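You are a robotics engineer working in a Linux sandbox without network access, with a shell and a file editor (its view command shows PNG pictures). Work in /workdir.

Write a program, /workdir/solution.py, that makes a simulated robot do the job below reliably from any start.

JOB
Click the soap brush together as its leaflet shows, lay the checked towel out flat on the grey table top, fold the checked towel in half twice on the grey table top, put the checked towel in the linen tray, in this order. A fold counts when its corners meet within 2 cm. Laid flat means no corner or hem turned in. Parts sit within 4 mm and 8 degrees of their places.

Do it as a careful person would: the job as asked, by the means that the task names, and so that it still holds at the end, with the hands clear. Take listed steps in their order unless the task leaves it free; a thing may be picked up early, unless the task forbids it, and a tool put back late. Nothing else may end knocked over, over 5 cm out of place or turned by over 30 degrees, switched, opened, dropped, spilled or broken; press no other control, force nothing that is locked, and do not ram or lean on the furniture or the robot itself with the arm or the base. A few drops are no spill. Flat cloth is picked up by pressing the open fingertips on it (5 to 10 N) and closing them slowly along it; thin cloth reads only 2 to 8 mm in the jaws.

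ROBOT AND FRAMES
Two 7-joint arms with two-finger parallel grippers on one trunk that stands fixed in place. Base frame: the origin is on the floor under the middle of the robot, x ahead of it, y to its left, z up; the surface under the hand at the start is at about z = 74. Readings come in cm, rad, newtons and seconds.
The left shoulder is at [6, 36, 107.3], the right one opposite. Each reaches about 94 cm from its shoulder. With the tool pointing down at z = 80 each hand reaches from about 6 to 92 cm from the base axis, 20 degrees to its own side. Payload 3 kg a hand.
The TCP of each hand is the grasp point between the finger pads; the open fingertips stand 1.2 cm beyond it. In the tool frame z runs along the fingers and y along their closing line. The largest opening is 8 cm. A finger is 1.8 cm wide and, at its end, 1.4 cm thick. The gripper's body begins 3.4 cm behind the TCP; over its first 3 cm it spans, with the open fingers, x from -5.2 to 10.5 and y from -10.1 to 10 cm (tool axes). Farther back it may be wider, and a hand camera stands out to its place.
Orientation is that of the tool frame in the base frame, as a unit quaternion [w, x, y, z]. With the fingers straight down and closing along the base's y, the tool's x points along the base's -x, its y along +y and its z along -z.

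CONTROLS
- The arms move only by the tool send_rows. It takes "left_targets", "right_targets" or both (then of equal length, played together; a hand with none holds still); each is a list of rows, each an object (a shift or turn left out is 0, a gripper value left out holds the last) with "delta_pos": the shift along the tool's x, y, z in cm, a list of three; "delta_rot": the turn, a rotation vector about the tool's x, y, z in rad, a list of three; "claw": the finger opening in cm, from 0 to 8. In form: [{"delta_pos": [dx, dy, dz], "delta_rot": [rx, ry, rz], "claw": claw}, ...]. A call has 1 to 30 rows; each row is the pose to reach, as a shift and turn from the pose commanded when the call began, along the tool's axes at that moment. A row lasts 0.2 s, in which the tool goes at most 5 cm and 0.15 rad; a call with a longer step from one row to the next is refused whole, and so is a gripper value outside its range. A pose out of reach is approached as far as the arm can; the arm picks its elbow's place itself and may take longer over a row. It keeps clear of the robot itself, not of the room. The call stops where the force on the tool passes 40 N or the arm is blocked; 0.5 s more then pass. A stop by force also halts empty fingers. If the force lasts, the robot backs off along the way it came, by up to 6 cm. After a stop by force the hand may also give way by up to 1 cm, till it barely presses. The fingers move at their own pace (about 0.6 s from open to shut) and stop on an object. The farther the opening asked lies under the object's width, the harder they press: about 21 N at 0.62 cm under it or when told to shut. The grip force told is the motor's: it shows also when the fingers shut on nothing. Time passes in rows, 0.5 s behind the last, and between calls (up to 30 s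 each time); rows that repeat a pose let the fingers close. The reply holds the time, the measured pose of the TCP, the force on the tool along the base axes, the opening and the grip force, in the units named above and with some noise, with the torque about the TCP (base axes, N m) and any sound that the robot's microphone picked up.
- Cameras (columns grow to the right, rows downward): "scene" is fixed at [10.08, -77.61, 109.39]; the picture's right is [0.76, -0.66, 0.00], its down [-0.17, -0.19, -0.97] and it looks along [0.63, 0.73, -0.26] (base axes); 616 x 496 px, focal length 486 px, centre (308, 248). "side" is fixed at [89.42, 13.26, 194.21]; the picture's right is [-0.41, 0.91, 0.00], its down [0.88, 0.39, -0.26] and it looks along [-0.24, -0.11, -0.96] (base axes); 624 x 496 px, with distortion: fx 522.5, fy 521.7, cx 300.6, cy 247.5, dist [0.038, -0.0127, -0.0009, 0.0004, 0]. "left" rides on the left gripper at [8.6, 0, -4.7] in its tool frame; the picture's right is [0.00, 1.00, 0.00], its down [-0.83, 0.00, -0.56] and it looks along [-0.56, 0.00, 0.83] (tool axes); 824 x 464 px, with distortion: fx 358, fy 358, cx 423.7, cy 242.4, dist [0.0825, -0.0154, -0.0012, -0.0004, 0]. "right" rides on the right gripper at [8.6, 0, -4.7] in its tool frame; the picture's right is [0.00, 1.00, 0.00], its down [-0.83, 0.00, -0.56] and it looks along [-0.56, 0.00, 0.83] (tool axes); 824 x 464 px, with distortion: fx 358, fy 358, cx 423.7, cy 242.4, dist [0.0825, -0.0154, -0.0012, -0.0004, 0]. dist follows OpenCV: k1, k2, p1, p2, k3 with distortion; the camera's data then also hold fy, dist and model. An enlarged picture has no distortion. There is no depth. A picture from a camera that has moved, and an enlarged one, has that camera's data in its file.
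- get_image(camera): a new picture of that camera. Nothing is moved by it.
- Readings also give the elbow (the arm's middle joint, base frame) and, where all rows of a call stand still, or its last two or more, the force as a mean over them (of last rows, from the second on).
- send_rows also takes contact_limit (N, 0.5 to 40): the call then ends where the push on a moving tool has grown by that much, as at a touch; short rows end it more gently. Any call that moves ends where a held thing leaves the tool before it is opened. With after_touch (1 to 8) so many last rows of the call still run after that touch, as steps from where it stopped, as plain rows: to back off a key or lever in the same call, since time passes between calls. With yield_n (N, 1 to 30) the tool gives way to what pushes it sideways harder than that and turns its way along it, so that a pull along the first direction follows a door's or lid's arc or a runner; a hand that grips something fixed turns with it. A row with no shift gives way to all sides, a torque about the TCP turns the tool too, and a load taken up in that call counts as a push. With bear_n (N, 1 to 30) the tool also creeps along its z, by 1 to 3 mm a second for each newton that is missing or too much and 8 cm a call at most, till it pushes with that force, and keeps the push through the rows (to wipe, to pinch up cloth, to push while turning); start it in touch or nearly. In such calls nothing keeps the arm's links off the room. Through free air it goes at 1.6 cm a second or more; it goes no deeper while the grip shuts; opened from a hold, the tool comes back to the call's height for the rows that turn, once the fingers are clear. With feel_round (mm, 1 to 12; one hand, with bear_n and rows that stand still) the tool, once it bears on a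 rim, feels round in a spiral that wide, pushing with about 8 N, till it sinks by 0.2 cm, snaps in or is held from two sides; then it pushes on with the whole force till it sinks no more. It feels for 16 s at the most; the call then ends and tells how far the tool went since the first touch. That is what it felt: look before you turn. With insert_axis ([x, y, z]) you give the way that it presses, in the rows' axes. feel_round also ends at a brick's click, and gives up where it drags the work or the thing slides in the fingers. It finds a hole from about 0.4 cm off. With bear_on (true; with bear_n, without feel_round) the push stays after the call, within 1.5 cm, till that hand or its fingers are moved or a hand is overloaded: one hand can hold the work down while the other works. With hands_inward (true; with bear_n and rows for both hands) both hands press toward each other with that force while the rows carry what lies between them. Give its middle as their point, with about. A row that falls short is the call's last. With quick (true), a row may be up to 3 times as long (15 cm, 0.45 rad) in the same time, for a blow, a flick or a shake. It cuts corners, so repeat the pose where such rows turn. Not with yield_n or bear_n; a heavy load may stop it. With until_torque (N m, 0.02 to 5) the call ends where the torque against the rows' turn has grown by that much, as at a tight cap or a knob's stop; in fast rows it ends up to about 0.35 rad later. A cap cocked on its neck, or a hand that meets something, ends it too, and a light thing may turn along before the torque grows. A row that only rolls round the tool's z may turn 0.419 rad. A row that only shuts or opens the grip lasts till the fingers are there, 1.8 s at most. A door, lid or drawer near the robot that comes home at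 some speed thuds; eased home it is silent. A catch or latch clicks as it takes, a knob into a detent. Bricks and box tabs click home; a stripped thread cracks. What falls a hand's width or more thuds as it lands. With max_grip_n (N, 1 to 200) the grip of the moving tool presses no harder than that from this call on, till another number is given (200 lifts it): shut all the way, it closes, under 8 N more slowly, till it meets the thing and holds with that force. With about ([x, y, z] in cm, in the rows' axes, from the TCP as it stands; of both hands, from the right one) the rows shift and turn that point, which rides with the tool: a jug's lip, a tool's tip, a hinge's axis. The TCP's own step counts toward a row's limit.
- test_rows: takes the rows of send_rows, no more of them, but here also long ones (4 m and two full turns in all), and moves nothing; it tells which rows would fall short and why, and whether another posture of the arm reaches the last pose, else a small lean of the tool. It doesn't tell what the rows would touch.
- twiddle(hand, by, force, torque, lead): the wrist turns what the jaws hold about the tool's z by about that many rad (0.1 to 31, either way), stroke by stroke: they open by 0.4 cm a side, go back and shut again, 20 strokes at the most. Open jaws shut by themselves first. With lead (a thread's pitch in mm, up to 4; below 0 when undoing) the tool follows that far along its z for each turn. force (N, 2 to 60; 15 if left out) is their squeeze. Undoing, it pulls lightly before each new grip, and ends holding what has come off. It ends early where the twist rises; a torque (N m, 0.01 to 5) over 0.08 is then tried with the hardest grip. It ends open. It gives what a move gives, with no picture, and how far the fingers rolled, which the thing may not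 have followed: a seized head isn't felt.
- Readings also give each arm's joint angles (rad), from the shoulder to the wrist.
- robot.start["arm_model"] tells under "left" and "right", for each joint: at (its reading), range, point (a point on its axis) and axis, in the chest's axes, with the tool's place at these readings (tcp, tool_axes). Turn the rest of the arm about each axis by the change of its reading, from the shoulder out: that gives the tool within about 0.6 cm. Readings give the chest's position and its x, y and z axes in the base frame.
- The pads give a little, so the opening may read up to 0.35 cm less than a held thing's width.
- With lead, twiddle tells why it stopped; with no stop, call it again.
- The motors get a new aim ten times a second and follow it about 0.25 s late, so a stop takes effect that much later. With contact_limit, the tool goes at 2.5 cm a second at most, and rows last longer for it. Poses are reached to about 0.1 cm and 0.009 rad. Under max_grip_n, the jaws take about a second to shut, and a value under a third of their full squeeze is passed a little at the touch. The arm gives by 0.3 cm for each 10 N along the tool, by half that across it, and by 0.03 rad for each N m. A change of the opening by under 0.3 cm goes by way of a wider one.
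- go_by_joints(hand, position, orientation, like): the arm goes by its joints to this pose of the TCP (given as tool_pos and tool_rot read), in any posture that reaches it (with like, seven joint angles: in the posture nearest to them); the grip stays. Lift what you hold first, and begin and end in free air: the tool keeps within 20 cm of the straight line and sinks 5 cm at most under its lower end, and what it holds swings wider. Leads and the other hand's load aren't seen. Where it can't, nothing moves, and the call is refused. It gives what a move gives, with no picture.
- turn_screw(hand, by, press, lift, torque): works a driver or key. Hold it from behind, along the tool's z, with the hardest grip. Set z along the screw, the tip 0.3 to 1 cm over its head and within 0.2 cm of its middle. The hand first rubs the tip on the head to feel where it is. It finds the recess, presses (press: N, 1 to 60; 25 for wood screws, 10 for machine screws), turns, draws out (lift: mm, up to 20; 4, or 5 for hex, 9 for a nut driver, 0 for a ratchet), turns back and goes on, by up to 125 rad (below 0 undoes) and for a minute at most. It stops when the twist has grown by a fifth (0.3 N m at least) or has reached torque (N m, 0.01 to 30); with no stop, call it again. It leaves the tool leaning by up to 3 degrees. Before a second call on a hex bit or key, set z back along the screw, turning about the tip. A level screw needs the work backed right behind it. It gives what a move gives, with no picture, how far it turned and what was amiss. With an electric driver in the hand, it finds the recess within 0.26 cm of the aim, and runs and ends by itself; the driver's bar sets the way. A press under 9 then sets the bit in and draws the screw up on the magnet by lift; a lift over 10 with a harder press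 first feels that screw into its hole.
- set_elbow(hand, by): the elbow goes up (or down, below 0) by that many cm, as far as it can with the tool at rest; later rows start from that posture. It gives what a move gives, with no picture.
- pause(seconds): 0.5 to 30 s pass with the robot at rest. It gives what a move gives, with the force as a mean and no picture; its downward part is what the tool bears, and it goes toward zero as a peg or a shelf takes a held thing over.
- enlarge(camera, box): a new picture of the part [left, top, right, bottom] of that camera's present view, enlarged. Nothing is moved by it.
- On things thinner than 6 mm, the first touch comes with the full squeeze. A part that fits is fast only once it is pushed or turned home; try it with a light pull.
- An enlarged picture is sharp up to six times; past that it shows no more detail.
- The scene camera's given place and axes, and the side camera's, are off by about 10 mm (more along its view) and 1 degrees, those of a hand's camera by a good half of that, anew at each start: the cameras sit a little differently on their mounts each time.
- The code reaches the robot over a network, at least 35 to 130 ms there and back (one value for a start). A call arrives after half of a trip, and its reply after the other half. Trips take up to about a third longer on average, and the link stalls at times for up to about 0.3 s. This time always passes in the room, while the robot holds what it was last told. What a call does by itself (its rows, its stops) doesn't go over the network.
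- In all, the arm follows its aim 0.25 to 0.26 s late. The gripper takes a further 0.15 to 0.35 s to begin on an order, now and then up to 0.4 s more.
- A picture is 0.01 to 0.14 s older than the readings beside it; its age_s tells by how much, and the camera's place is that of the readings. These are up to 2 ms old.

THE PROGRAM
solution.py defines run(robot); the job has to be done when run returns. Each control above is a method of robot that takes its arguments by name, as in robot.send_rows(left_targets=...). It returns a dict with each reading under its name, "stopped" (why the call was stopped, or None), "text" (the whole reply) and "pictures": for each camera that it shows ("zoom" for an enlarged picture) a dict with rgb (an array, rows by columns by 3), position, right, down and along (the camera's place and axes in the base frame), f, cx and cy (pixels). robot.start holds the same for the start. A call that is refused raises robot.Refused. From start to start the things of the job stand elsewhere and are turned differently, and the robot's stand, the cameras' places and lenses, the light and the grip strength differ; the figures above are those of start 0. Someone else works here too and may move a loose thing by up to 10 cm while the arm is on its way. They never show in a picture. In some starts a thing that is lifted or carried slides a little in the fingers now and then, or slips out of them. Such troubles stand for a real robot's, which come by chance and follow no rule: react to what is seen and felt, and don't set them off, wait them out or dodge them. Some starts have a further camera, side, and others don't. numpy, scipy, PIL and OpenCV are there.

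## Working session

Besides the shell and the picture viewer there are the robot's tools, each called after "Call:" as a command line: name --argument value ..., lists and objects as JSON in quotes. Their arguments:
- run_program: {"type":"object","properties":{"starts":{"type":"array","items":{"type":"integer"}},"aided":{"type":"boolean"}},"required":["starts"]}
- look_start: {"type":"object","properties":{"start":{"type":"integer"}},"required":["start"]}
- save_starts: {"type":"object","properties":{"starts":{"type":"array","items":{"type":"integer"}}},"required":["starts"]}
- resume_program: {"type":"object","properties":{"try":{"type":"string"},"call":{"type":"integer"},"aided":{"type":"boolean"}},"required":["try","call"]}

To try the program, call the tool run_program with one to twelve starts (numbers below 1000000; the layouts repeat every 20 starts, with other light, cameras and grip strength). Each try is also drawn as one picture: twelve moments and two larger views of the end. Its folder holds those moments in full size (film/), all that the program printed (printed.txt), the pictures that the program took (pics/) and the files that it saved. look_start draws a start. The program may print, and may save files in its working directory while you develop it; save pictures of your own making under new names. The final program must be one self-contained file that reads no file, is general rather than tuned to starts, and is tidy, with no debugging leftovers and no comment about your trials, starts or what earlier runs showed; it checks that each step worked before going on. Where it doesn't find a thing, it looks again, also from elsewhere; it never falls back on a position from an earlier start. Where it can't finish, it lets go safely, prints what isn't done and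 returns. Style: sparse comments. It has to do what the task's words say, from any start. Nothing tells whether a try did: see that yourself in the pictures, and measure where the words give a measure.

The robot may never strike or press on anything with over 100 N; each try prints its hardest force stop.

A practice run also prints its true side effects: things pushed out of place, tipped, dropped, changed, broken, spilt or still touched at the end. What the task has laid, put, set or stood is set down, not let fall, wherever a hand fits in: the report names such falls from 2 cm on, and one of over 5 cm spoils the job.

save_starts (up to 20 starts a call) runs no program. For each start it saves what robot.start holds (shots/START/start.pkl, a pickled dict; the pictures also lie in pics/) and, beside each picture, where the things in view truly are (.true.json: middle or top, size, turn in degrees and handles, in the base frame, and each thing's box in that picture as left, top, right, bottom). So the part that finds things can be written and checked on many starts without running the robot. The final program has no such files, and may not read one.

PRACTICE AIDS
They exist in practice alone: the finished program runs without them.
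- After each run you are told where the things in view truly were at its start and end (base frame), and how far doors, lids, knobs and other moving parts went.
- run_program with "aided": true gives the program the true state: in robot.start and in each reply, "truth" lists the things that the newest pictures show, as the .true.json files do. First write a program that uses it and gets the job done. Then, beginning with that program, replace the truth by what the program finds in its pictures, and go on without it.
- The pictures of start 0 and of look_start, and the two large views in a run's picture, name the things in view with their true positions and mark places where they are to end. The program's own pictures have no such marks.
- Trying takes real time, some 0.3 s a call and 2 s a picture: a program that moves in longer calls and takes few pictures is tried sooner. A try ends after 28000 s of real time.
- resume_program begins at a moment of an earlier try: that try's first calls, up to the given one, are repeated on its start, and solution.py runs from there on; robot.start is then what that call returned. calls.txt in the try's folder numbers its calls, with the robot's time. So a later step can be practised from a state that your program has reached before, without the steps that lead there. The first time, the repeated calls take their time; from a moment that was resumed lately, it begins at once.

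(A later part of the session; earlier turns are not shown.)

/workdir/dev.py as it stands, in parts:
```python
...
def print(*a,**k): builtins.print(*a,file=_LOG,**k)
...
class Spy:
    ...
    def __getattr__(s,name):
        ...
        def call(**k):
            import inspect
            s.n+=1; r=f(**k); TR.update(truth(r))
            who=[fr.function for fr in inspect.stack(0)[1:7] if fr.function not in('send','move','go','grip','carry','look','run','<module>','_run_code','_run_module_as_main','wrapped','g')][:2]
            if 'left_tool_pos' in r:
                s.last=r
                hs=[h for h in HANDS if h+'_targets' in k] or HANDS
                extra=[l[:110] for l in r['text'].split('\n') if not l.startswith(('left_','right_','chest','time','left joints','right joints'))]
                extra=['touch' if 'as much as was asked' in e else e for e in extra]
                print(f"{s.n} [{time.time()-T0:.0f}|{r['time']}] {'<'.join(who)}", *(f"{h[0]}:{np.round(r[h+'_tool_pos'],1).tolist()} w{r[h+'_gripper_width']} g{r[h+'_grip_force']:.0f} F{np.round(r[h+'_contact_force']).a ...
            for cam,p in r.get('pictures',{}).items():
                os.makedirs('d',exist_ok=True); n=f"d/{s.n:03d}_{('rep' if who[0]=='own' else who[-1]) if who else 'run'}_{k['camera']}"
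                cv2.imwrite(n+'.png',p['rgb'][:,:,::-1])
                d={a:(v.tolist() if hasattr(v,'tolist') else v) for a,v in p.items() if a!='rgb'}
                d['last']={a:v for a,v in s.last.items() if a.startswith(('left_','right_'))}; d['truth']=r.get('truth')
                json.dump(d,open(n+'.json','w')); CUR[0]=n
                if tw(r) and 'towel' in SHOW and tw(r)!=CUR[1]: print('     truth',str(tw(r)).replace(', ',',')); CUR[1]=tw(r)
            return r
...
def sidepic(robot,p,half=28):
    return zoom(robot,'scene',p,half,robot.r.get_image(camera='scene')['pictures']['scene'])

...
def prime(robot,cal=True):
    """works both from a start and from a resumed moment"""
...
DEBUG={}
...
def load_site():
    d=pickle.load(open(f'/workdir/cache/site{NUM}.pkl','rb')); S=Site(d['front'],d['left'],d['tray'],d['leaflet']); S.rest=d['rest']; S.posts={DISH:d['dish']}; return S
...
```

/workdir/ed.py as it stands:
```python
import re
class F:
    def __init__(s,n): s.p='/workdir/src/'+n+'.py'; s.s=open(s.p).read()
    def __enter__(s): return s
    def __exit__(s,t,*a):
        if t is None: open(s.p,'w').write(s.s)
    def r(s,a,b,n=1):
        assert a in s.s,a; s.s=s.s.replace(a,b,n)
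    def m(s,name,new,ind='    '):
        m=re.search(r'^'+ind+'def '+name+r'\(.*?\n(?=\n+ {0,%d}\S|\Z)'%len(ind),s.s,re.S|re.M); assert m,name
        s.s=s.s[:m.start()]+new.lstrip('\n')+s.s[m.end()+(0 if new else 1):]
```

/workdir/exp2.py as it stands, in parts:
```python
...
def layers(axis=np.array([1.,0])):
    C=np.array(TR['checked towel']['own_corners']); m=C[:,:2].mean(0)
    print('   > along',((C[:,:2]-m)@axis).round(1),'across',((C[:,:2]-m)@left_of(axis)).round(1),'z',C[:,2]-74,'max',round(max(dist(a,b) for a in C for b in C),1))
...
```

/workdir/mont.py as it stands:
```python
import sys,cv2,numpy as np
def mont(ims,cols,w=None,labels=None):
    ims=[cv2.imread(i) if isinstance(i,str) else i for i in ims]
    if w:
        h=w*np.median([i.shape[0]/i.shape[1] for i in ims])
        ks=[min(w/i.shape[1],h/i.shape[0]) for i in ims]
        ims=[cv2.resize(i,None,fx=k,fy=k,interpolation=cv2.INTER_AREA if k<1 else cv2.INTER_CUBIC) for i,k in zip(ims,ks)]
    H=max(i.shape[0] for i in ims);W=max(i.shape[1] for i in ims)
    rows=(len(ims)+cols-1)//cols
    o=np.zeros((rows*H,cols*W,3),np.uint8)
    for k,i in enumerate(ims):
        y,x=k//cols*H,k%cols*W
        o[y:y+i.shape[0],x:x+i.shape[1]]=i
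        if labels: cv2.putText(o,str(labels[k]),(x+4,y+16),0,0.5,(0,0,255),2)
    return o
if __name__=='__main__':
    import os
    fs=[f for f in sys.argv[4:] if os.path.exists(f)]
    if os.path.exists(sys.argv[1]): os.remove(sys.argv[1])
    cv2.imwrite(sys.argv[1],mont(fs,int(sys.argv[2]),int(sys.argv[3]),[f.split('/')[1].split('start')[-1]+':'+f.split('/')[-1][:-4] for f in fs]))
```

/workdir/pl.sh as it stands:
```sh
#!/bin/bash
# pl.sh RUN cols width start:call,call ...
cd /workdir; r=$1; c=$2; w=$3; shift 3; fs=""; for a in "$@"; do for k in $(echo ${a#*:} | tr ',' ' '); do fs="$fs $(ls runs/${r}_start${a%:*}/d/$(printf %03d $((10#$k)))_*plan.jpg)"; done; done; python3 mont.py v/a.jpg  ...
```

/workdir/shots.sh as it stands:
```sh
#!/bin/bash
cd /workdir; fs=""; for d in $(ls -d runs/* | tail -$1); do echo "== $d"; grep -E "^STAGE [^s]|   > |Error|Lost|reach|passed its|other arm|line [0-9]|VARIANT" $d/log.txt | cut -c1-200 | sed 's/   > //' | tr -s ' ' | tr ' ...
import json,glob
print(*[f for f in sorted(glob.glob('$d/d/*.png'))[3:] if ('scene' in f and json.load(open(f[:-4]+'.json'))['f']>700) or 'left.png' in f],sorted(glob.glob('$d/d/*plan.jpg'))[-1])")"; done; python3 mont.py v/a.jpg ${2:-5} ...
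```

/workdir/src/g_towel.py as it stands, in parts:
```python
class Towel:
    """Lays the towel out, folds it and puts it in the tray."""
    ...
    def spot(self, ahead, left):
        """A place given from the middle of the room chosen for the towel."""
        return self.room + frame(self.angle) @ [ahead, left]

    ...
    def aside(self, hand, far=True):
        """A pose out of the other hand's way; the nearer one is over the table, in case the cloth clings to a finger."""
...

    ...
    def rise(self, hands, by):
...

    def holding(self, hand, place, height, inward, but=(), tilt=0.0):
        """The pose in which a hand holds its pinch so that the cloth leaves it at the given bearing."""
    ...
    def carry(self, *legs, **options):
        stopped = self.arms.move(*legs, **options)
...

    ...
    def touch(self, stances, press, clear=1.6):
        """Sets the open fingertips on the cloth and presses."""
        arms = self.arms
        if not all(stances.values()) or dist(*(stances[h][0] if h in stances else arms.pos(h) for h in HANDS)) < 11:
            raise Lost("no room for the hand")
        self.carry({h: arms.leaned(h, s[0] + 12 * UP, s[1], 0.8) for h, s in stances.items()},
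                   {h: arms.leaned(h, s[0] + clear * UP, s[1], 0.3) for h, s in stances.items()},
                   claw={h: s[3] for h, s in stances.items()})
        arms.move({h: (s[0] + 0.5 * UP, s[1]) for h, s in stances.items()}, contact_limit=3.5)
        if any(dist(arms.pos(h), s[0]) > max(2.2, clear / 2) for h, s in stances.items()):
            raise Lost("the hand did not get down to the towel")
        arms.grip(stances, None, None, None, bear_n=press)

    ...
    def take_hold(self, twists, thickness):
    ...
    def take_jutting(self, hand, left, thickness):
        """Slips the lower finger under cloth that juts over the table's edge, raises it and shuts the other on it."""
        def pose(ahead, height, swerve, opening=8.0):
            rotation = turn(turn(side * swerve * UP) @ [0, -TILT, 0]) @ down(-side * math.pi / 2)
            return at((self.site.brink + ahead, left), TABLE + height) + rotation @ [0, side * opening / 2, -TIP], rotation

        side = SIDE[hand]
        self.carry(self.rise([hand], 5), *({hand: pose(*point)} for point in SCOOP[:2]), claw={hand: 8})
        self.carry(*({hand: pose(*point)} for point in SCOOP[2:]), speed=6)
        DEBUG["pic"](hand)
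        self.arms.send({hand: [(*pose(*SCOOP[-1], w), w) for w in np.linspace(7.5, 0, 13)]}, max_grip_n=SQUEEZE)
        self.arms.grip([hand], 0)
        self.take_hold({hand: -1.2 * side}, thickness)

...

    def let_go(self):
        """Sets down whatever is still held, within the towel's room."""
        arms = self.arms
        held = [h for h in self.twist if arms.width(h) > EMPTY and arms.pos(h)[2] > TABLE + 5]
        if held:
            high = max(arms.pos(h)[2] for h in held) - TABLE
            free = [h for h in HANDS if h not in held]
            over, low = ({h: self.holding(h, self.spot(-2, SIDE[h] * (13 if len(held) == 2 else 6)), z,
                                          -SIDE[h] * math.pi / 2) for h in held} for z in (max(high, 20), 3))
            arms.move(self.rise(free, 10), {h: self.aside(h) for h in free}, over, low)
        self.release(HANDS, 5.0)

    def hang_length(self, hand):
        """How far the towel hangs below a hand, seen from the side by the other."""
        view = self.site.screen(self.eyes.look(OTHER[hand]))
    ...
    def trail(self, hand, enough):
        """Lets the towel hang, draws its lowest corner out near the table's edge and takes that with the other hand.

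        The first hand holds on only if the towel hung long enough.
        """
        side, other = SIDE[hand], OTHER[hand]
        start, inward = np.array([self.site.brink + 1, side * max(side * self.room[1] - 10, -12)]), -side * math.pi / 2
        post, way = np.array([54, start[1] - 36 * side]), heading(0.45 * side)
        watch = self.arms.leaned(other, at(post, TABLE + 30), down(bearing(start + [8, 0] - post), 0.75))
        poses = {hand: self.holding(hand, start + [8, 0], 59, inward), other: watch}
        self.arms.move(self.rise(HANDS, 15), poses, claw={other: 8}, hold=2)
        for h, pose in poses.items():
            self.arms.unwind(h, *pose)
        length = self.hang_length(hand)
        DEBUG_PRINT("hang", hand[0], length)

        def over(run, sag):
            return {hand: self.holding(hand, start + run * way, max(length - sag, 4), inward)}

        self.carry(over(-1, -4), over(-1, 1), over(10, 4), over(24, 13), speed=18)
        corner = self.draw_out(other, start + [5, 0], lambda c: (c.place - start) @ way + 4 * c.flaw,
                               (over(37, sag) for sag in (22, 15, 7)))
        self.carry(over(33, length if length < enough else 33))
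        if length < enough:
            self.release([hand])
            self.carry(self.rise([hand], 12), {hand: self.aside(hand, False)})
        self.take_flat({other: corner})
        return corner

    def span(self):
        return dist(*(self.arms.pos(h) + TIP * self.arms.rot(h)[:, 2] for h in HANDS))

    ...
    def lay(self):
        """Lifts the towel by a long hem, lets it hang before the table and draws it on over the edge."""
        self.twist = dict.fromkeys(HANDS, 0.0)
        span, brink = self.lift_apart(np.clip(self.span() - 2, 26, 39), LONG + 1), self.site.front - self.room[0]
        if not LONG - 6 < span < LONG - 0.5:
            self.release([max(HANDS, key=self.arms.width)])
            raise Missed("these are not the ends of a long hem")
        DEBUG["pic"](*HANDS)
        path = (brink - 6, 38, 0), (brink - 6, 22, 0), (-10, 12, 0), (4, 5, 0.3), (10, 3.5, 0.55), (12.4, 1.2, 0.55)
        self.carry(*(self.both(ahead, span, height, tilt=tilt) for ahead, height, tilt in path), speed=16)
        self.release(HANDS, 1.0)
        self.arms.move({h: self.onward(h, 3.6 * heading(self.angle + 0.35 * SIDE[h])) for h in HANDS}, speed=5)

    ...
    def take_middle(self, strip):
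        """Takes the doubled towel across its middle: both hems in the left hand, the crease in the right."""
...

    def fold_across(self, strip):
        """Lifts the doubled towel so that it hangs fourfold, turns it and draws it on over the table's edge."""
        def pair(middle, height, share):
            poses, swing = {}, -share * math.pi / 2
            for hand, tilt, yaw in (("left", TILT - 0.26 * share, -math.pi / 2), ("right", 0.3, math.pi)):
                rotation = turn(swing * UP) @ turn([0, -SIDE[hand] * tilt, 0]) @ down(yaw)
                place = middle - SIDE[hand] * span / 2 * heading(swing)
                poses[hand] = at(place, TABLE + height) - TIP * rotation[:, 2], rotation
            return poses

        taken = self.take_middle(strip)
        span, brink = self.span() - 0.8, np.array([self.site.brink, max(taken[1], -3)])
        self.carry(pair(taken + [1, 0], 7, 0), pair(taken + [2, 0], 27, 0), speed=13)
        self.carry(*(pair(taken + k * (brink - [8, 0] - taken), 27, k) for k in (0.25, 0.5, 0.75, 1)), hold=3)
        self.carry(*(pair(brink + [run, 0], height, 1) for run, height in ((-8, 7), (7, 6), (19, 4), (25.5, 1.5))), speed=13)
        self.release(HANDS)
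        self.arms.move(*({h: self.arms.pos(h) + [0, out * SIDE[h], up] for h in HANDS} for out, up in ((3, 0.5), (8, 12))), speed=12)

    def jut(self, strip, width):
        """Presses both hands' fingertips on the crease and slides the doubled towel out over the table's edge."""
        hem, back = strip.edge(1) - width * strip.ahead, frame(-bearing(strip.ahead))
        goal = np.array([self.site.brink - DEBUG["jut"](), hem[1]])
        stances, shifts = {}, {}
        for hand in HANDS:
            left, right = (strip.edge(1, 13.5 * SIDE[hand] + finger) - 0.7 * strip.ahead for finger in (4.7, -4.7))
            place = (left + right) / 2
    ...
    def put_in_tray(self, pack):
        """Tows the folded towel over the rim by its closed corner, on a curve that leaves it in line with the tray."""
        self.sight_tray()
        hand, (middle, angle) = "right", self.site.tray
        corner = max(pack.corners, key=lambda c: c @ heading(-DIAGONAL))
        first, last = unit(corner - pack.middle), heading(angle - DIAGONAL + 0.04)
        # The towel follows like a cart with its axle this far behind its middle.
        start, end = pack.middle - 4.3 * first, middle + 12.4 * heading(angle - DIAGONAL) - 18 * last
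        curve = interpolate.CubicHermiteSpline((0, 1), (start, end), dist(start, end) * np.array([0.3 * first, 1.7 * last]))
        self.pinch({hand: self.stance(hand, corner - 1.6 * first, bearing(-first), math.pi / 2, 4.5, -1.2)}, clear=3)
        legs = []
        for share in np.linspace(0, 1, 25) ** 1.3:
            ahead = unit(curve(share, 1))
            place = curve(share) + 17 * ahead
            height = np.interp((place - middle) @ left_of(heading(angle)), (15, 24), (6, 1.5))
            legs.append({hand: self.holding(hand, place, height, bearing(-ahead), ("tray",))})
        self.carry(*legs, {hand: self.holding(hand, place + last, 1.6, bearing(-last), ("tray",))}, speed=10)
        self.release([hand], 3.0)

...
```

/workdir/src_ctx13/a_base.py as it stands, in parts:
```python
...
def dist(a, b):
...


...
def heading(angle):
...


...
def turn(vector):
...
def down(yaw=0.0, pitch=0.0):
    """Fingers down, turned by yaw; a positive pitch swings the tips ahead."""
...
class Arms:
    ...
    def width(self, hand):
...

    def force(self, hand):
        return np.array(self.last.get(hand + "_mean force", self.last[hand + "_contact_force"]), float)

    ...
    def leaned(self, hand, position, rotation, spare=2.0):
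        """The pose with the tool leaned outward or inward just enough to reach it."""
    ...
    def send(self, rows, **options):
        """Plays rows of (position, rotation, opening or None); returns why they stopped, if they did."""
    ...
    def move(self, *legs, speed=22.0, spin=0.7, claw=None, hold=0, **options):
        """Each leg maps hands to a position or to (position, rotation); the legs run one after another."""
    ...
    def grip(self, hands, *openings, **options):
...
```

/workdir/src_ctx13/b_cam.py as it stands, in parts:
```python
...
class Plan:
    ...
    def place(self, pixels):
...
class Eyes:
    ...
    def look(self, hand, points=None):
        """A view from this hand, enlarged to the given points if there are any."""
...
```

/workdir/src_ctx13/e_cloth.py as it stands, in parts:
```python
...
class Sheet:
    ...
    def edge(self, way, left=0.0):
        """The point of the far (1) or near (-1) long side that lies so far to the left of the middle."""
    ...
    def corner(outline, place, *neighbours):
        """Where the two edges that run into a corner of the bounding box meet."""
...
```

```bash
cd /workdir && python3 - <<'E'
import pickle,numpy as np
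np.set_printoptions(precision=2,suppress=True,linewidth=200)
m=pickle.load(open('shots/0/start.pkl','rb'))['arm_model']['right']
for k,v in m.items(): print(k,np.round(v,2).tolist())
E
sed -n '/^219 /,/^229 /p;/^315 /,/^325 /p' runs/164_start122/log.txt | cut -c1-250; ./pl.sh 164 5 360 122:218,314,333 130:188,260,340 129:352 126:206,212 131:342 125:290,297,327 128:318,325
```

```text
at [0.53, -0.04, 0.1, 2.2, 0.0, 0.99, 0.63]
range [[-2.86, 2.86], [-1.73, 1.73], [-2.86, 2.86], [0.1, 3.04], [-2.86, 2.86], [-0.58, 3.12], [-3.65, 2.08]]
point [[6.0, -36.0, 0.0], [6.0, -36.0, 0.0], [4.92, -36.64, 31.58], [11.57, -31.77, 31.9], [41.13, -10.23, 17.58], [41.13, -10.23, 17.58], [48.25, -5.06, 6.88]]
axis [[0.0, 0.0, 1.0], [-0.51, 0.86, 0.0], [-0.03, -0.02, 1.0], [-0.59, 0.81, -0.0], [0.67, 0.49, -0.55], [-0.59, 0.81, 0.0], [0.0, -0.0, -1.0]]
219 [662|376.2] touch<drag l:[53.1,20.6,77.8] w0.61 g0 F[0,0,1] r:[52.2,-22.4,77.7] w3.18 g0 F[0,0,1]
220 [664|377.6] touch<drag l:[53.3,20.4,75.6] w0.61 g0 F[0,0,0] r:[52.6,-22.5,75.7] w0.79 g0 F[0,-1,1]
221 [666|379.4] touch<drag l:[53.3,20.5,75.4] w0.61 g0 F[-1,1,5] r:[52.6,-22.4,75.4] w0.53 g0 F[0,0,4]
222 [671|381.6] slide<drag l:[47.6,20.5,75.4] w0.61 g0 F[1,0,4] r:[47.7,-22.5,75.4] w0.55 g0 F[1,0,4]
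223 [679|385.8] take_jutting<take_flat l:[42.3,20.6,77.9] w8.02 g0 F[0,0,0]
224 [684|388.8] take_jutting<take_flat l:[48.6,21.2,78.8] w8.02 g0 F[-1,0,1]
225 [691|392.0] take_jutting<take_flat l:[45.5,21.4,76.2] w2.28 g0 F[0,0,0]
226 [693|392.9] take_jutting<take_flat l:[45.5,21.3,76.2] w0.59 g0 F[0,0,0]
227 [695|394.1] take_hold<take_jutting l:[45.5,21.3,77.0] w0.19 g20 F[0,0,0]
   > pinched l 0.19
228 [703|398.1] take_jutting<take_flat r:[42.4,-22.5,78.1] w8.01 g0 F[0,-1,1]
229 [706|399.3] take_jutting<take_flat r:[43.5,-22.8,76.8] w8.01 g0 F[0,-1,0] right hand out of reach, approached as far as the arm can: row 2 (row 2: joint 6 at its end (1 is at the shoul
315 [1058|603.4] touch<drag l:[58.6,27.8,78.1] w0.62 g0 F[0,0,0] r:[55.8,-15.1,77.7] w0.76 g0 F[-1,0,1]
316 [1059|604.8] touch<drag l:[58.6,27.9,76.0] w0.62 g0 F[0,-1,0] r:[55.6,-15.2,75.7] w0.76 g0 F[0,1,0]
317 [1063|606.6] touch<drag l:[58.7,27.8,75.8] w0.62 g0 F[0,0,-1] r:[55.7,-15.2,75.4] w0.54 g0 F[0,0,7]
318 [1069|609.9] slide<drag l:[48.4,27.3,75.7] w0.62 g0 F[0,0,2] r:[47.9,-15.2,75.5] w0.58 g0 F[1,-1,1] stops so far: 1, the hardest at 43 N stopped in row 12 (left hand): the force on the tool passed its limit at 43 N (the readings are from after th
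319 [1071|610.7] slide<drag l:[48.4,27.3,75.6] w0.63 g0 F[1,0,5] r:[47.9,-15.2,75.4] w0.58 g0 F[0,1,1] stops so far: 1, the hardest at 43 N
320 [1078|615.4] take_jutting<take_flat l:[42.4,27.8,78.0] w7.99 g0 F[0,0,0] stops so far: 1, the hardest at 43 N
321 [1083|618.4] take_jutting<take_flat l:[48.6,28.3,78.6] w7.99 g0 F[0,0,-1] stops so far: 1, the hardest at 43 N
322 [1089|621.6] take_jutting<take_flat l:[45.5,28.4,76.3] w2.16 g0 F[0,-1,-1] stops so far: 1, the hardest at 43 N
323 [1090|622.5] take_jutting<take_flat l:[45.5,28.4,76.3] w0.0 g5 F[0,0,0] stops so far: 1, the hardest at 43 N
324 [1092|623.7] take_hold<take_jutting l:[45.5,28.4,77.1] w0.0 g6 F[0,1,0] stops so far: 1, the hardest at 43 N
   > pinched l 0.0
325 [1094|624.9] release<take_hold l:[45.5,28.4,77.1] w4.01 g0 F[0,0,0] stops so far: 1, the hardest at 43 NTraceback (most recent call last):
  File "<stdin>", line 4, in <module>
    return _wrapfunc(a, 'round', decimals=decimals, out=out)
    return _wrapit(obj, method, *args, **kwds)
    result = getattr(arr, method)(*args, **kwds)
numpy._core._exceptions._UFuncOutputCastingError: Cannot cast ufunc 'multiply' output from dtype('float64') to dtype('bool') with casting rule 'same_kind'
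```

View /workdir/v/a.jpg

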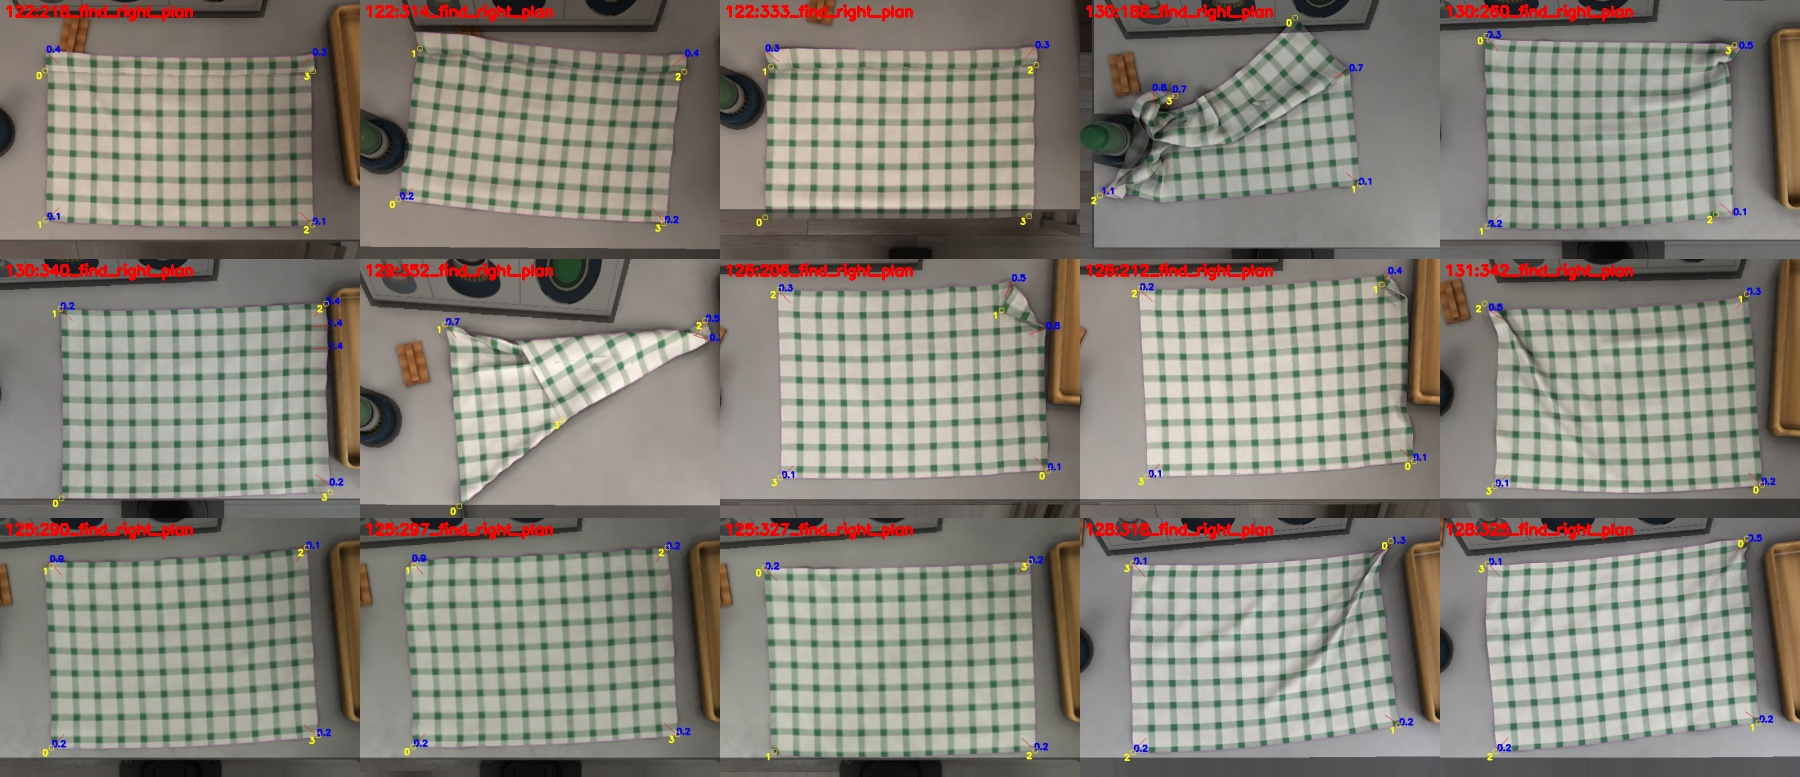

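```bash
cd /workdir && for a in 122:218 122:314 130:188 123:183; do awk -v k=${a#*:} '$1>k-14 && $1<k && /lay|stand_over/' runs/164_start${a%:*}/log.txt | grep -v lift_apart | head -4 | cut -c1-170 | sed 's/\[[0-9]*|/[/'; done; python3 mont.py v/a.jpg 4 440 $(for d in runs/164_start*; do for k in $(grep SPREAD $d/log.txt | sed -E 's/.*@([0-9]+).*/\1/'); do ls $d/d/$((k+1))_*.png; done; done); grep SPREAD runs/164_start*/log.txt | sed -E 's/runs.164_start//; s/.log.txt:STAGE//; s/mid\[[^]]*\]//; s/open \S+ SPREAD//' | tr -s ' '
```

```text
212 [361.6] lay<unravel l:[77.7,21.0,77.2] w0.2 g20 F[-1,-1,0] r:[77.7,-23.1,77.2] w0.21 g20 F[0,0,-1]
213 [362.8] release<lay l:[77.6,21.1,77.1] w0.97 g0 F[1,0,0] r:[77.8,-23.2,77.2] w0.97 g0 F[-1,0,1]
214 [364.3] lay<unravel l:[81.0,22.3,77.3] w0.97 g0 F[1,0,0] r:[81.1,-24.4,77.5] w0.97 g0 F[0,0,0]
215 [368.1] stand_over<find l:[62.8,30.0,111.8] w0.97 g0 F[0,1,0] r:[61.2,-0.9,114.0] w0.97 g0 F[0,0,0]
305 [578.1] lay<unravel l:[77.8,21.1,77.2] w0.19 g17 F[0,1,0] r:[77.6,-23.1,77.2] w0.2 g20 F[1,-1,0]
306 [579.4] release<lay l:[77.8,21.1,77.2] w1.03 g0 F[0,0,0] r:[77.7,-23.1,77.2] w0.96 g0 F[0,0,0]
307 [580.8] lay<unravel l:[81.1,22.3,77.5] w1.03 g0 F[0,0,-1] r:[81.0,-24.3,77.5] w0.96 g0 F[0,0,0]
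308 [585.4] stand_over<find l:[63.0,30.0,112.0] w1.03 g0 F[0,1,0] r:[61.5,-1.0,114.0] w0.96 g0 F[0,0,0]
178 [283.0] lay<unravel l:[62.2,18.0,77.2] w1.29 g14 F[-1,-1,0] r:[63.7,-25.5,77.2] w0.2 g21 F[-1,0,0]
179 [284.2] release<lay l:[62.2,18.0,77.2] w1.32 g11 F[0,-1,0] r:[63.7,-25.5,77.2] w1.0 g0 F[0,1,0]
180 [285.5] lay<unravel l:[65.7,19.3,77.3] w1.32 g12 F[0,0,1] r:[66.9,-26.4,77.4] w1.0 g0 F[0,0,0]
181 [289.1] stand_over<find l:[51.5,25.8,107.0] w0.81 g0 F[0,0,1] r:[58.5,-8.8,108.4] w1.0 g0 F[0,1,1] stopped in row 16 (left hand): the held thing left the tool; th
176 [300.2] lay<unravel l:[72.5,34.2,77.4] w0.21 g17 F[0,0,0] r:[73.0,-12.0,77.3] w0.19 g17 F[1,1,1]
177 [301.4] release<lay l:[72.5,34.1,77.4] w0.96 g0 F[-1,1,0] r:[73.0,-12.0,77.3] w1.01 g0 F[1,0,0]
178 [302.8] lay<unravel l:[75.8,35.5,77.7] w0.96 g0 F[-1,0,-1] r:[74.9,-12.7,77.4] w1.01 g0 F[0,-1,0]
179 [306.8] stand_over<find l:[57.2,41.5,111.8] w0.96 g0 F[1,0,0] r:[54.3,10.8,113.9] w1.01 g0 F[0,0,0]
123 2 @221 L[24.1 24.2] W[17.7 16.8] r0.8 b1.1 a0.266 2.5 x[-0.2 -0.6 1.3 -0.6] y[ 0.1 -0.3 0.9 -0.6]
123 2 @236 L[23.9 24. ] W[17.7 16.6] r0.6 b1.0 a0.263 2.3 x[-0.1 -0.3 1. -0.6] y[-0. -0.3 1.1 -0.6]
124 2 @214 L[23.8 24.1] W[16.7 16.8] r0.5 b0.4 a0.258 1.5 x[ 0.7 0.6 -0.7 -0.5] y[ 0.2 -0.1 -0.2 0. ]
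124 2 @229 L[24.2 24.2] W[16.8 16.6] r0.6 b0.7 a0.260 1.2 x[ 0.6 0.5 -0.6 -0.4] y[-0. -0. -0. 0.1]
125 2 @378 L[24. 23.6] W[17. 16.9] r0.6 b0.5 a0.258 1.4 x[-0.1 0.9 -0.4 -0.4] y[-0.3 0. 0.1 0.1]
126 -1 @271 L[22.3 20.8] W[14.7 14.9] r3.2 b4.0 a0.189 6.7 x[ 3.1 0.9 -3.3 -0.6] y[-0.2 0.1 1.8 -1.6]
127 2 @237 L[24.1 24.2] W[17.8 16.8] r0.8 b1.1 a0.268 2.5 x[-0.3 -0.5 1.3 -0.5] y[ 0.1 -0.3 1. -0.7]
127 -1 @252 L[24. 23.8] W[16.7 17.8] r1.0 b1.4 a0.265 2.4 x[-0.3 -0.3 0.8 -0.3] y[-0.3 -0.6 1.5 -0.6]
128 2 @230 L[24.3 24.2] W[16.8 16.8] r0.4 b0.6 a0.262 1.4 x[-0.3 -0.8 0.6 0.4] y[ 0.1 -0.1 0. -0.1]
128 2 @245 L[24.1 24. ] W[16.6 16.7] r0.5 b0.6 a0.257 1.0 x[-0.1 -0.5 0.5 0. ] y[-0. -0.1 0.1 0.1]
128 -1 @363 L[24. 24.6] W[17.2 16.3] r1.0 b1.2 a0.261 2.7 x[-1.5 -0.6 1. 1.1] y[-0.4 -0.4 0.4 0.4]
131 -1 @222 L[14.2 17.6] W[16.6 15. ] r2.0 b2.6 a0.155 3.8 x[ 2. 1.4 -1.6 -1.8] y[-0.1 0.9 -0.2 -0.7]
```

View /workdir/v/a.jpg

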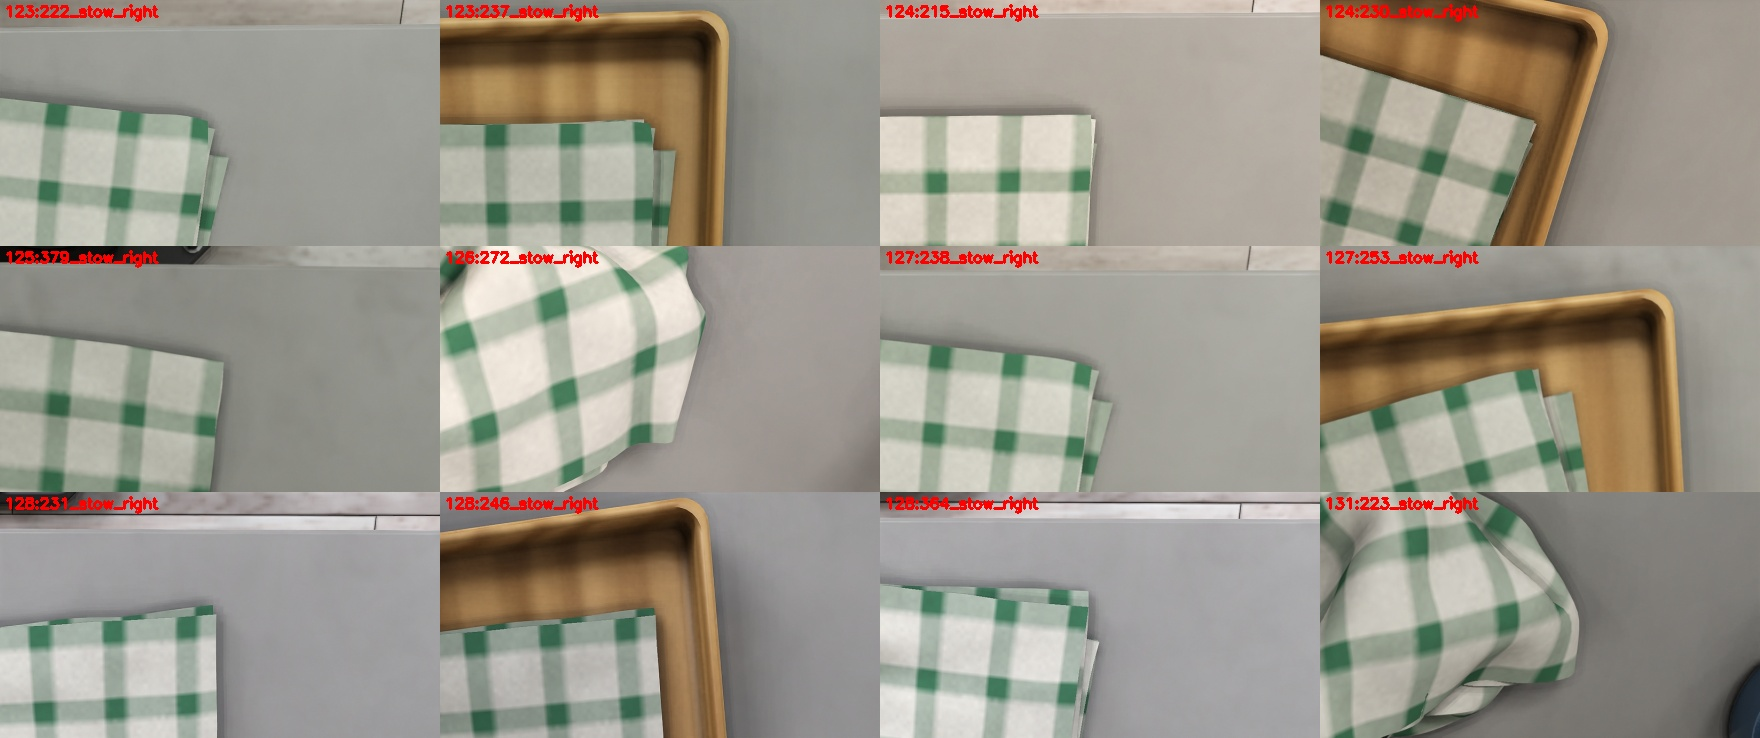

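```bash
cd /workdir && python3 - <<'E'
from ed import F
with F('a_base') as f:
    f.r('''    def force(self, hand):''','''    def squeeze(self, hand):
        return float(self.last[hand + "_grip_force"])

    def force(self, hand):''')
with F('g_towel') as f:
    f.r('''        arms = self.arms
        arms.move(self.rise(twists, 0.8), claw''','''        arms = self.arms
        for _ in range(5):
            if min(map(arms.squeeze, twists)) < 5:
                arms.grip(twists, 0, 0, 0)
        arms.move(self.rise(twists, 0.8), claw''')
    f.r('''        self.arms.grip([hand], 0)
        self.take_hold({hand: -1.2''','''        self.take_hold({hand: -1.2''')
    f.r('''        self.carry(over(33, length if length < enough else 33))
        if length < enough:
            self.release([hand])
            self.carry(self.rise([hand], 12), {hand: self.aside(hand, False)})
''','''        if length < enough:
            self.carry(over(33, length))
            self.release([hand])
            self.carry(self.rise([hand], 12), {hand: self.aside(hand, False)})
        else:
            clear = np.clip(side * corner.place[1] + 24, side * start[1] + 16, side * self.room[1] + 25)
            self.carry({hand: self.holding(hand, (start[0] + 27, side * clear), max(length - 35, 4), inward)})
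''')
    f.m('release','''
    def release(self, hands, by=3.7):
        self.arms.send({h: [(*self.arms.pose(h), self.arms.width(h) + by)] for h in hands})
        for hand in hands:
            self.twist.pop(hand, None)
''')
    f.r("self.release(HANDS, 1.0)","self.release(HANDS, 0.8)")
    f.r("self.release([hand], 3.0)","self.release([hand], 2.2)")
    f.m('let_go','''
    def let_go(self):
        """Sets down whatever is still held within the towel's room, without drawing the hands apart."""
        arms = self.arms
        held = [h for h in self.twist if arms.width(h) > EMPTY]
        middle = np.mean([arms.pos(h) for h in held or HANDS], 0)
        if held and (middle[2] > TABLE + 5 or middle[0] < self.site.brink - 2):
            free = [h for h in HANDS if h not in held]
            arms.move(self.rise(HANDS, 8), {h: self.aside(h) for h in free})
            for height in (max(middle[2] - TABLE, 20), 7):
                shift = at(self.spot(-2, 0), TABLE + height) - middle
                arms.move({h: arms.leaned(h, arms.pos(h) + shift, arms.rot(h)) for h in held})
        self.release(HANDS)
''')
    f.r('''                shift = at(self.spot(-2, 0), TABLE + height) - middle
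''','''                shift = at(self.spot(-2, 0), TABLE + height) - np.mean([arms.pos(h) for h in held], 0)
''')
    f.m('fold_across','''
    def fold_across(self, strip):
        """Lifts the doubled towel so that it hangs fourfold, turns it and draws it on over the table's edge."""
        def pair(middle, height, share, slant=TILT):
            poses, swing = {}, -share * math.pi / 2
            for hand, tilt, yaw in (("left", slant, -math.pi / 2), ("right", 0.3, math.pi)):
                point = at(middle - SIDE[hand] * span / 2 * heading(swing), TABLE + height)
                rotation = turn(swing * UP) @ turn([0, -SIDE[hand] * tilt, 0]) @ down(yaw)
                rotation = self.arms.leaned(hand, point + TIP * UP, rotation, 1.5)[1]
                poses[hand] = point - TIP * rotation[:, 2], rotation
            return poses

        taken = self.take_middle(strip)
        span, brink = self.span() - 0.8, np.array([self.site.brink, max(taken[1], -3)])
        self.carry(pair(taken + [1, 0], 7, 0), pair(taken, 26, 0), speed=13)
        self.carry(*(pair(taken + k * (brink - [7, 0] - taken), 26, k) for k in (0.25, 0.5, 0.75, 1)), hold=3)
        # The left fingers lie nearly along the fold while it is drawn, so that no layer forms a pleat.
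        path = (-7, 9, TILT), (7, 8.5, 1.1), (22, 8.5, 1.1), (24.5, 1.5, 0.4)
        self.carry(*(pair(brink + [run, 0], height, 1, slant) for run, height, slant in path[:3]), speed=13)
        DEBUG["pic"](*HANDS)
        self.carry(*(pair(brink + [run, 0], height, 1, slant) for run, height, slant in path[3:]), speed=13)
        DEBUG["pic"](*HANDS)
        self.release(HANDS)
        self.arms.move(*({h: self.arms.pos(h) + [0, out * SIDE[h], up] for h in HANDS} for out, up in ((3, 0.5), (8, 12))), speed=12)
''')
s=open('dev.py').read()
s=s.replace("""                extra=['touch' if""","""                if r.get('stopped') and 'asked' not in r['stopped'] or 'reach' in r['text'] or 'joints' in SHOW: extra+=[str(np.round(r[h+'_joint angles'],1).tolist()).replace(' ','') for h in hs]
                extra=['touch' if""")
open('dev.py','w').write(s)
E
cat > solution.py <<'E'
for _g in('dev','exp2'): exec(open(f'/workdir/{_g}.py').read())
@guarded
def run(robot):
    R,A,E=prime(robot); T=Towel(A,E,load_site()); SHOW.add('joints')
    def shots(*hs):
        if len(hs)==2: sidepic(R,(A.pos('left')+A.pos('right'))/2-[6,0,A.pos('left')[2]-77],17); E.look('left'); layers()
    DEBUG['pic']=shots
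    c,h=look(T,'s',T.spot(-8,0)); T.fold_across(h); look(T,'b')
E
```

```text
(no output)
```

Call:
resume_program --try "126_start79" --call 215 --aided true

```text
start 79: the program ran to its end; ended at 443 s after 40 calls; force stops 0; side effects: none; picture: runs/165_start79/film.png
truly, at the start (base frame, cm): brush dish middle [82.0, 11.7, 75.0], turned 114.0 degrees; bristle head middle [58.4, 31.6, 76.1], turned -90.0 degrees; brush seal middle [83.3, 28.8, 74.9], turned -125.0 degrees; soap chamber middle [70.7, 13.5, 76.2], turned 113.0 degrees; push top middle [62.0, 24.0, 74.9], turned 41.0 degrees; checked towel middle [72.6, -1.7, 75.9], its own corners [[69.1, 10.2, 74.1], [76.8, 2.4, 74.1], [79.7, -0.7, 74.1], [63.6, -15.9, 74.1]], 24% lying open; grey table top top [82.7, -4.8, 74.0], turned -90.0 degrees; linen tray top [73.9, -39.5, 74.6], turned -94.0 degrees; ring rest middle [83.3, 28.8, 74.3], turned -125.0 degrees; linen tray middle [73.9, -39.5, 75.4], turned -94.0 degrees
truly, at the end (base frame, cm): brush dish middle [70.4, 38.1, 75.0], turned 109.0 degrees; bristle head middle [70.3, 38.2, 76.9], turned -91.0 degrees; brush seal middle [70.3, 38.2, 77.9], turned -124.0 degrees; soap chamber middle [70.3, 38.2, 80.4], turned 170.0 degrees; push top middle [70.3, 38.2, 82.9], turned 41.0 degrees; checked towel middle [66.5, 0.1, 74.4], its own corners [[56.1, 8.5, 74.1], [57.7, 9.6, 74.3], [56.4, 10.0, 74.9], [56.5, 9.7, 74.1]], 26% lying open; grey table top top [82.7, -4.8, 74.0], turned -90.0 degrees; linen tray top [73.9, -39.5, 74.6], turned -94.0 degrees; ring rest middle [83.3, 28.8, 74.3], turned -125.0 degrees
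```

```bash
cd /workdir && ./shots.sh 1 3 560; grep -E "fold_across<|take_jutting<" runs/165*/log.txt | cut -c1-220
```

```text
== runs/165_start79
JUT 1.6;jut 1.41 0.03;OFF -1.4;pinched l 0.3;pinched r 0.48;along [-0.5 1. -0.3 -0.1] across [-1. 0.2 0.5 0.2] z [0.1 0.3 0.8 0.1] max 1.9;along [-0.6 1. -0.4 -0.2] across [-1. 0.2 0.5 0.3] z [0.1 0.3 0.8 0.1] max 2.0;STAGE b @037 mid[-4. 1.] L[24. 24.1] W[17.1 16.8] r0.5 b0.6 a0.263 open 0.26 SPREAD 2.0 x[-0.6 1. -0.3 -0.2] y[-0.9 0.2 0.6 0.2];
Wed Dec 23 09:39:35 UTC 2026
15 [27|396.5] take_jutting<take_middle l:[47.5,-3.2,78.1] w7.98 g0 F[0,0,0] [0.6,0.6,0.3,2.1,-1.3,0.8,0.4]
16 [31|399.5] take_jutting<take_middle l:[53.5,-2.5,78.7] w7.98 g0 F[1,0,0] [0.5,0.6,0.2,2.0,-1.7,0.5,0.7]
17 [40|403.5] take_jutting<take_middle l:[50.4,-2.7,76.2] w0.3 g14 F[-1,0,-1] [0.5,0.6,0.2,2.1,-1.8,0.5,0.8]
```

View /workdir/v/a.jpg

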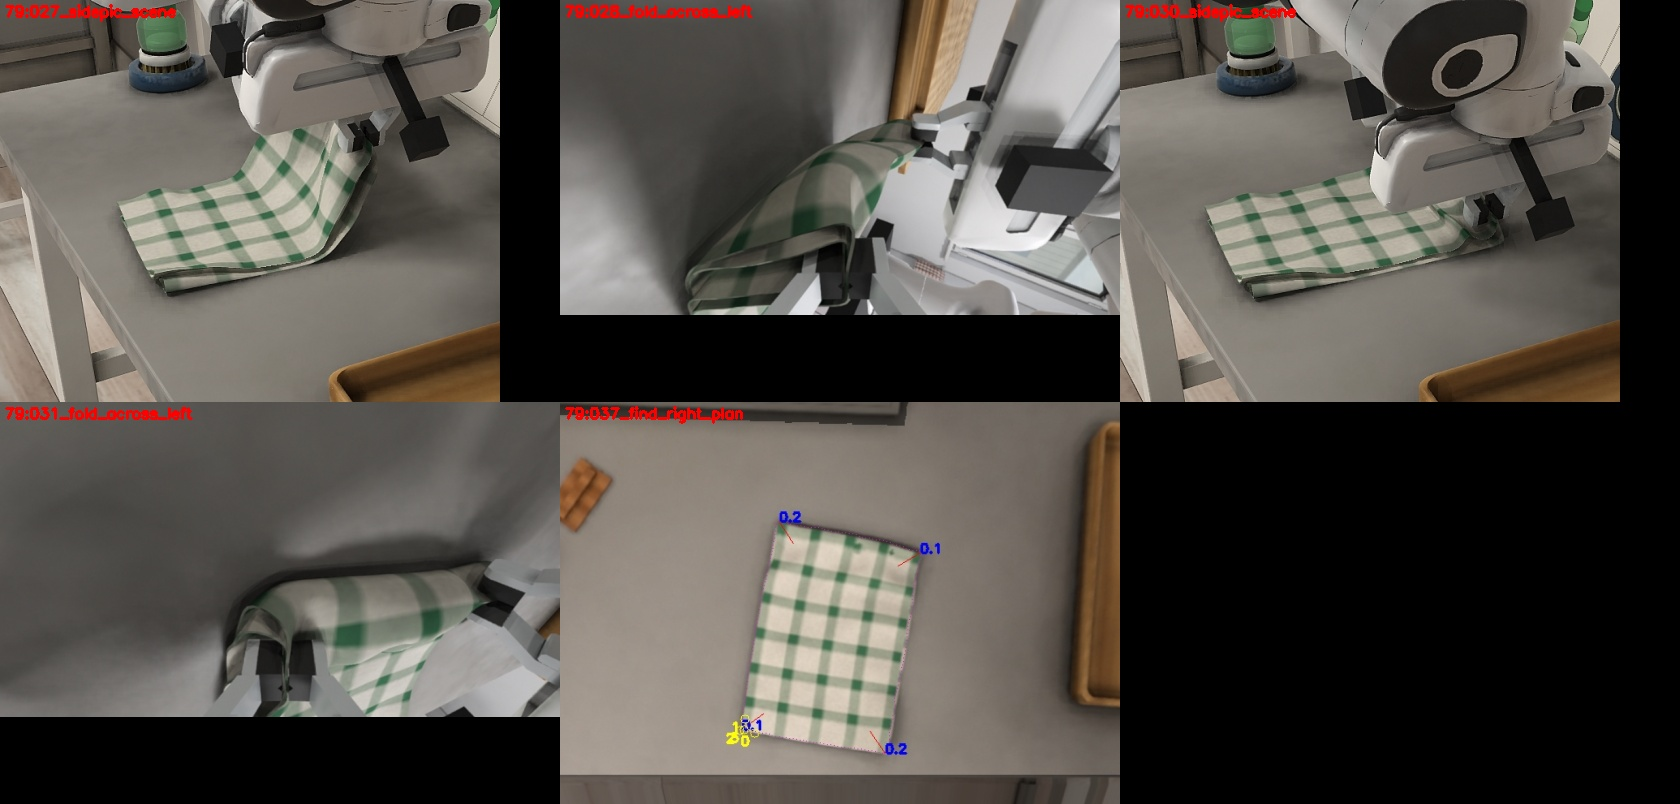

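```bash
cd /workdir && for a in 164_start123 164_start124 164_start125 164_start127 164_start128 158_start114 161_start119 162_start79; do echo $a; grep -E "truth|STAGE|pinched|> jut" runs/$a/log.txt | grep -B8 -E "STAGE.*mid\[ *-[0-9]\..*SPREAD" | awk '/STAGE [01s] /{print "  ",t} /SPREAD/{print "  ",t,p; p=""} /truth/{t=$2} /pinched|jut/{p=p" "$3" "$4}' | cut -c1-170; done
```

```text
164_start123
   ([[44.1,-13.0,74.1],[43.9,-13.1,74.3],[44.0,34.5,74.2],[44.3,34.6,74.1]],0.5)
   ([[46.1,21.0,74.2],[45.7,20.6,74.2],[47.6,21.9,74.2],[45.7,20.3,74.1]],0.26)  l 0.26 1.31 -0.05 l 0.26 r 0.45
164_start124
   ([[51.4,26.6,74.1],[51.3,26.6,74.3],[48.9,-20.6,74.2],[49.0,-20.6,74.1]],0.51)
   ([[52.4,14.3,74.2],[52.3,14.0,74.1],[51.0,13.8,74.2],[51.2,14.1,74.1]],0.26)  l 0.25 1.3 -0.56 l 0.26 r 0.46
164_start125
   ([[39.1,20.0,74.1],[39.5,18.7,75.2],[39.0,-27.8,74.3],[39.2,-27.7,74.1]],0.51)
   ([[41.3,6.5,74.2],[42.3,6.8,74.1],[41.0,6.9,74.5],[41.0,6.9,74.3]],0.26)  l 0.26 1.36 0.14 l 0.27 r 0.37
164_start127
   ([[44.2,-14.4,74.1],[44.1,-14.2,74.2],[45.9,33.1,74.2],[46.3,33.1,74.1]],0.5)
   ([[46.0,19.4,74.2],[45.8,19.0,74.3],[47.6,20.3,74.3],[45.8,18.6,74.1]],0.26)  l 0.28 1.29 -0.59 l 0.27 r 0.46
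164_start128
   ([[44.4,-19.7,74.2],[44.5,-20.0,74.1],[45.9,27.3,74.1],[45.8,27.7,74.3]],0.51)
   ([[45.3,13.5,74.5],[44.8,13.3,74.4],[46.2,13.4,74.2],[46.0,13.3,74.1]],0.26)  l 0.26 1.39 -0.45 l 0.28 r 0.44
   ([[44.4,-19.8,74.1],[44.0,-18.4,74.3],[47.5,28.8,74.1],[46.3,27.2,74.1]],0.5)
   ([[44.6,14.1,74.2],[45.5,14.1,74.5],[47.1,14.9,74.1],[47.2,14.9,74.3]],0.26)  l 0.25 1.26 -0.34 l 0.27 r 0.22
158_start114
   ([[38.9,-26.9,74.1],[39.0,-27.1,74.2],[38.7,20.5,74.5],[39.1,20.7,74.2]],0.5)
   ([[42.1,8.3,74.4],[42.2,8.2,74.6],[43.4,9.5,74.1],[41.6,8.1,74.1]],0.26)  l 0.25 1.36 0.24 l 0.28 r 0.41
161_start119
   ([[56.3,9.4,74.3],[56.1,8.8,74.5],[57.1,9.8,74.1],[56.7,9.1,74.2]],0.26)  1.49 0.23 l 0.27 r 0.41
162_start79
   
   ([[56.9,9.6,74.1],[58.5,10.4,74.4],[56.2,9.5,74.8],[56.3,9.2,74.1]],0.26)  1.3 -0.06 l 0.28 r 0.47
```

```bash
cd /workdir && cat >> exp3.py <<'E'
def redraw(R,T,strip,variants):
    A=T.arms
    def pair(middle,height,share,slant=TILT):
        poses,swing={},-share*math.pi/2
        for hand,tilt,yaw in (("left",slant,-math.pi/2),("right",0.3,math.pi)):
            point=at(middle-SIDE[hand]*span/2*heading(swing),TABLE+height)
            rotation=turn(swing*UP)@turn([0,-SIDE[hand]*tilt,0])@down(yaw)
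            rotation=A.leaned(hand,point+TIP*UP,rotation,1.5)[1]
            poses[hand]=point-TIP*rotation[:,2],rotation
        return poses
    C=np.array(TR['checked towel']['own_corners']); left=[0,1] if C[0,1]>C[2,1] else [3,2]; right=[3-k for k in left]
    o=int(C[1,2]+C[2,2]>C[0,2]+C[3,2]); order=[left[o],left[1-o],right[1-o],right[o]]
    taken=T.take_middle(strip); full=T.span(); span=full-0.5; brink=np.array([T.site.brink,max(taken[1],-3)])
    T.carry(pair(taken+[1,0],7,0),pair(taken,26,0),speed=13)
    T.carry(*(pair(taken+k*(brink-[7,0]-taken),26,k) for k in (0.25,0.5,0.75,1)),hold=3)
    for i,(slack,tilt,high,speed) in enumerate(variants):
        span=full-slack
        if i: T.carry(pair(brink+[10,0],28,1),pair(brink+[-7,0],28,1),hold=3)
        T.carry(pair(brink+[-7,0],high+1,1),speed=15)
        T.carry(pair(brink+[7,0],high,1,tilt),pair(brink+[25-0.4*high,0],high,1,tilt),speed=speed)
        C=own(R)[order]; m=C.mean(0)
        print('   > V',slack,tilt,high,speed,'x',(C-m)[:,0].round(1),'y',(C-m)[:,1].round(1),round(max(dist(a,b) for a in C for b in C),1))
    T.carry(pair(brink+[25,0],1.5,1,0.4),speed=13); T.release(HANDS)
    A.move(*({h:A.pos(h)+[0,out*SIDE[h],up] for h in HANDS} for out,up in ((3,0.5),(8,12))),speed=12)
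E
cat > solution.py <<'E'
for _g in('dev','exp2','exp3'): exec(open(f'/workdir/{_g}.py').read())
@guarded
def run(robot):
    R,A,E=prime(robot); T=Towel(A,E,load_site()); SHOW.add('joints')
    c,h=look(T,'s',T.spot(-8,0)); redraw(R,T,h,[(0.8,1.1,8.5,13),(0.8,0.4,5,13),(0,1.1,8.5,13),(0,0.4,2.5,13),(0,0.9,14,13),(0,0.66,4.5,24),(-0.5,0.66,4.5,13)]); look(T,'b')
E
```

```text
(no output)
```

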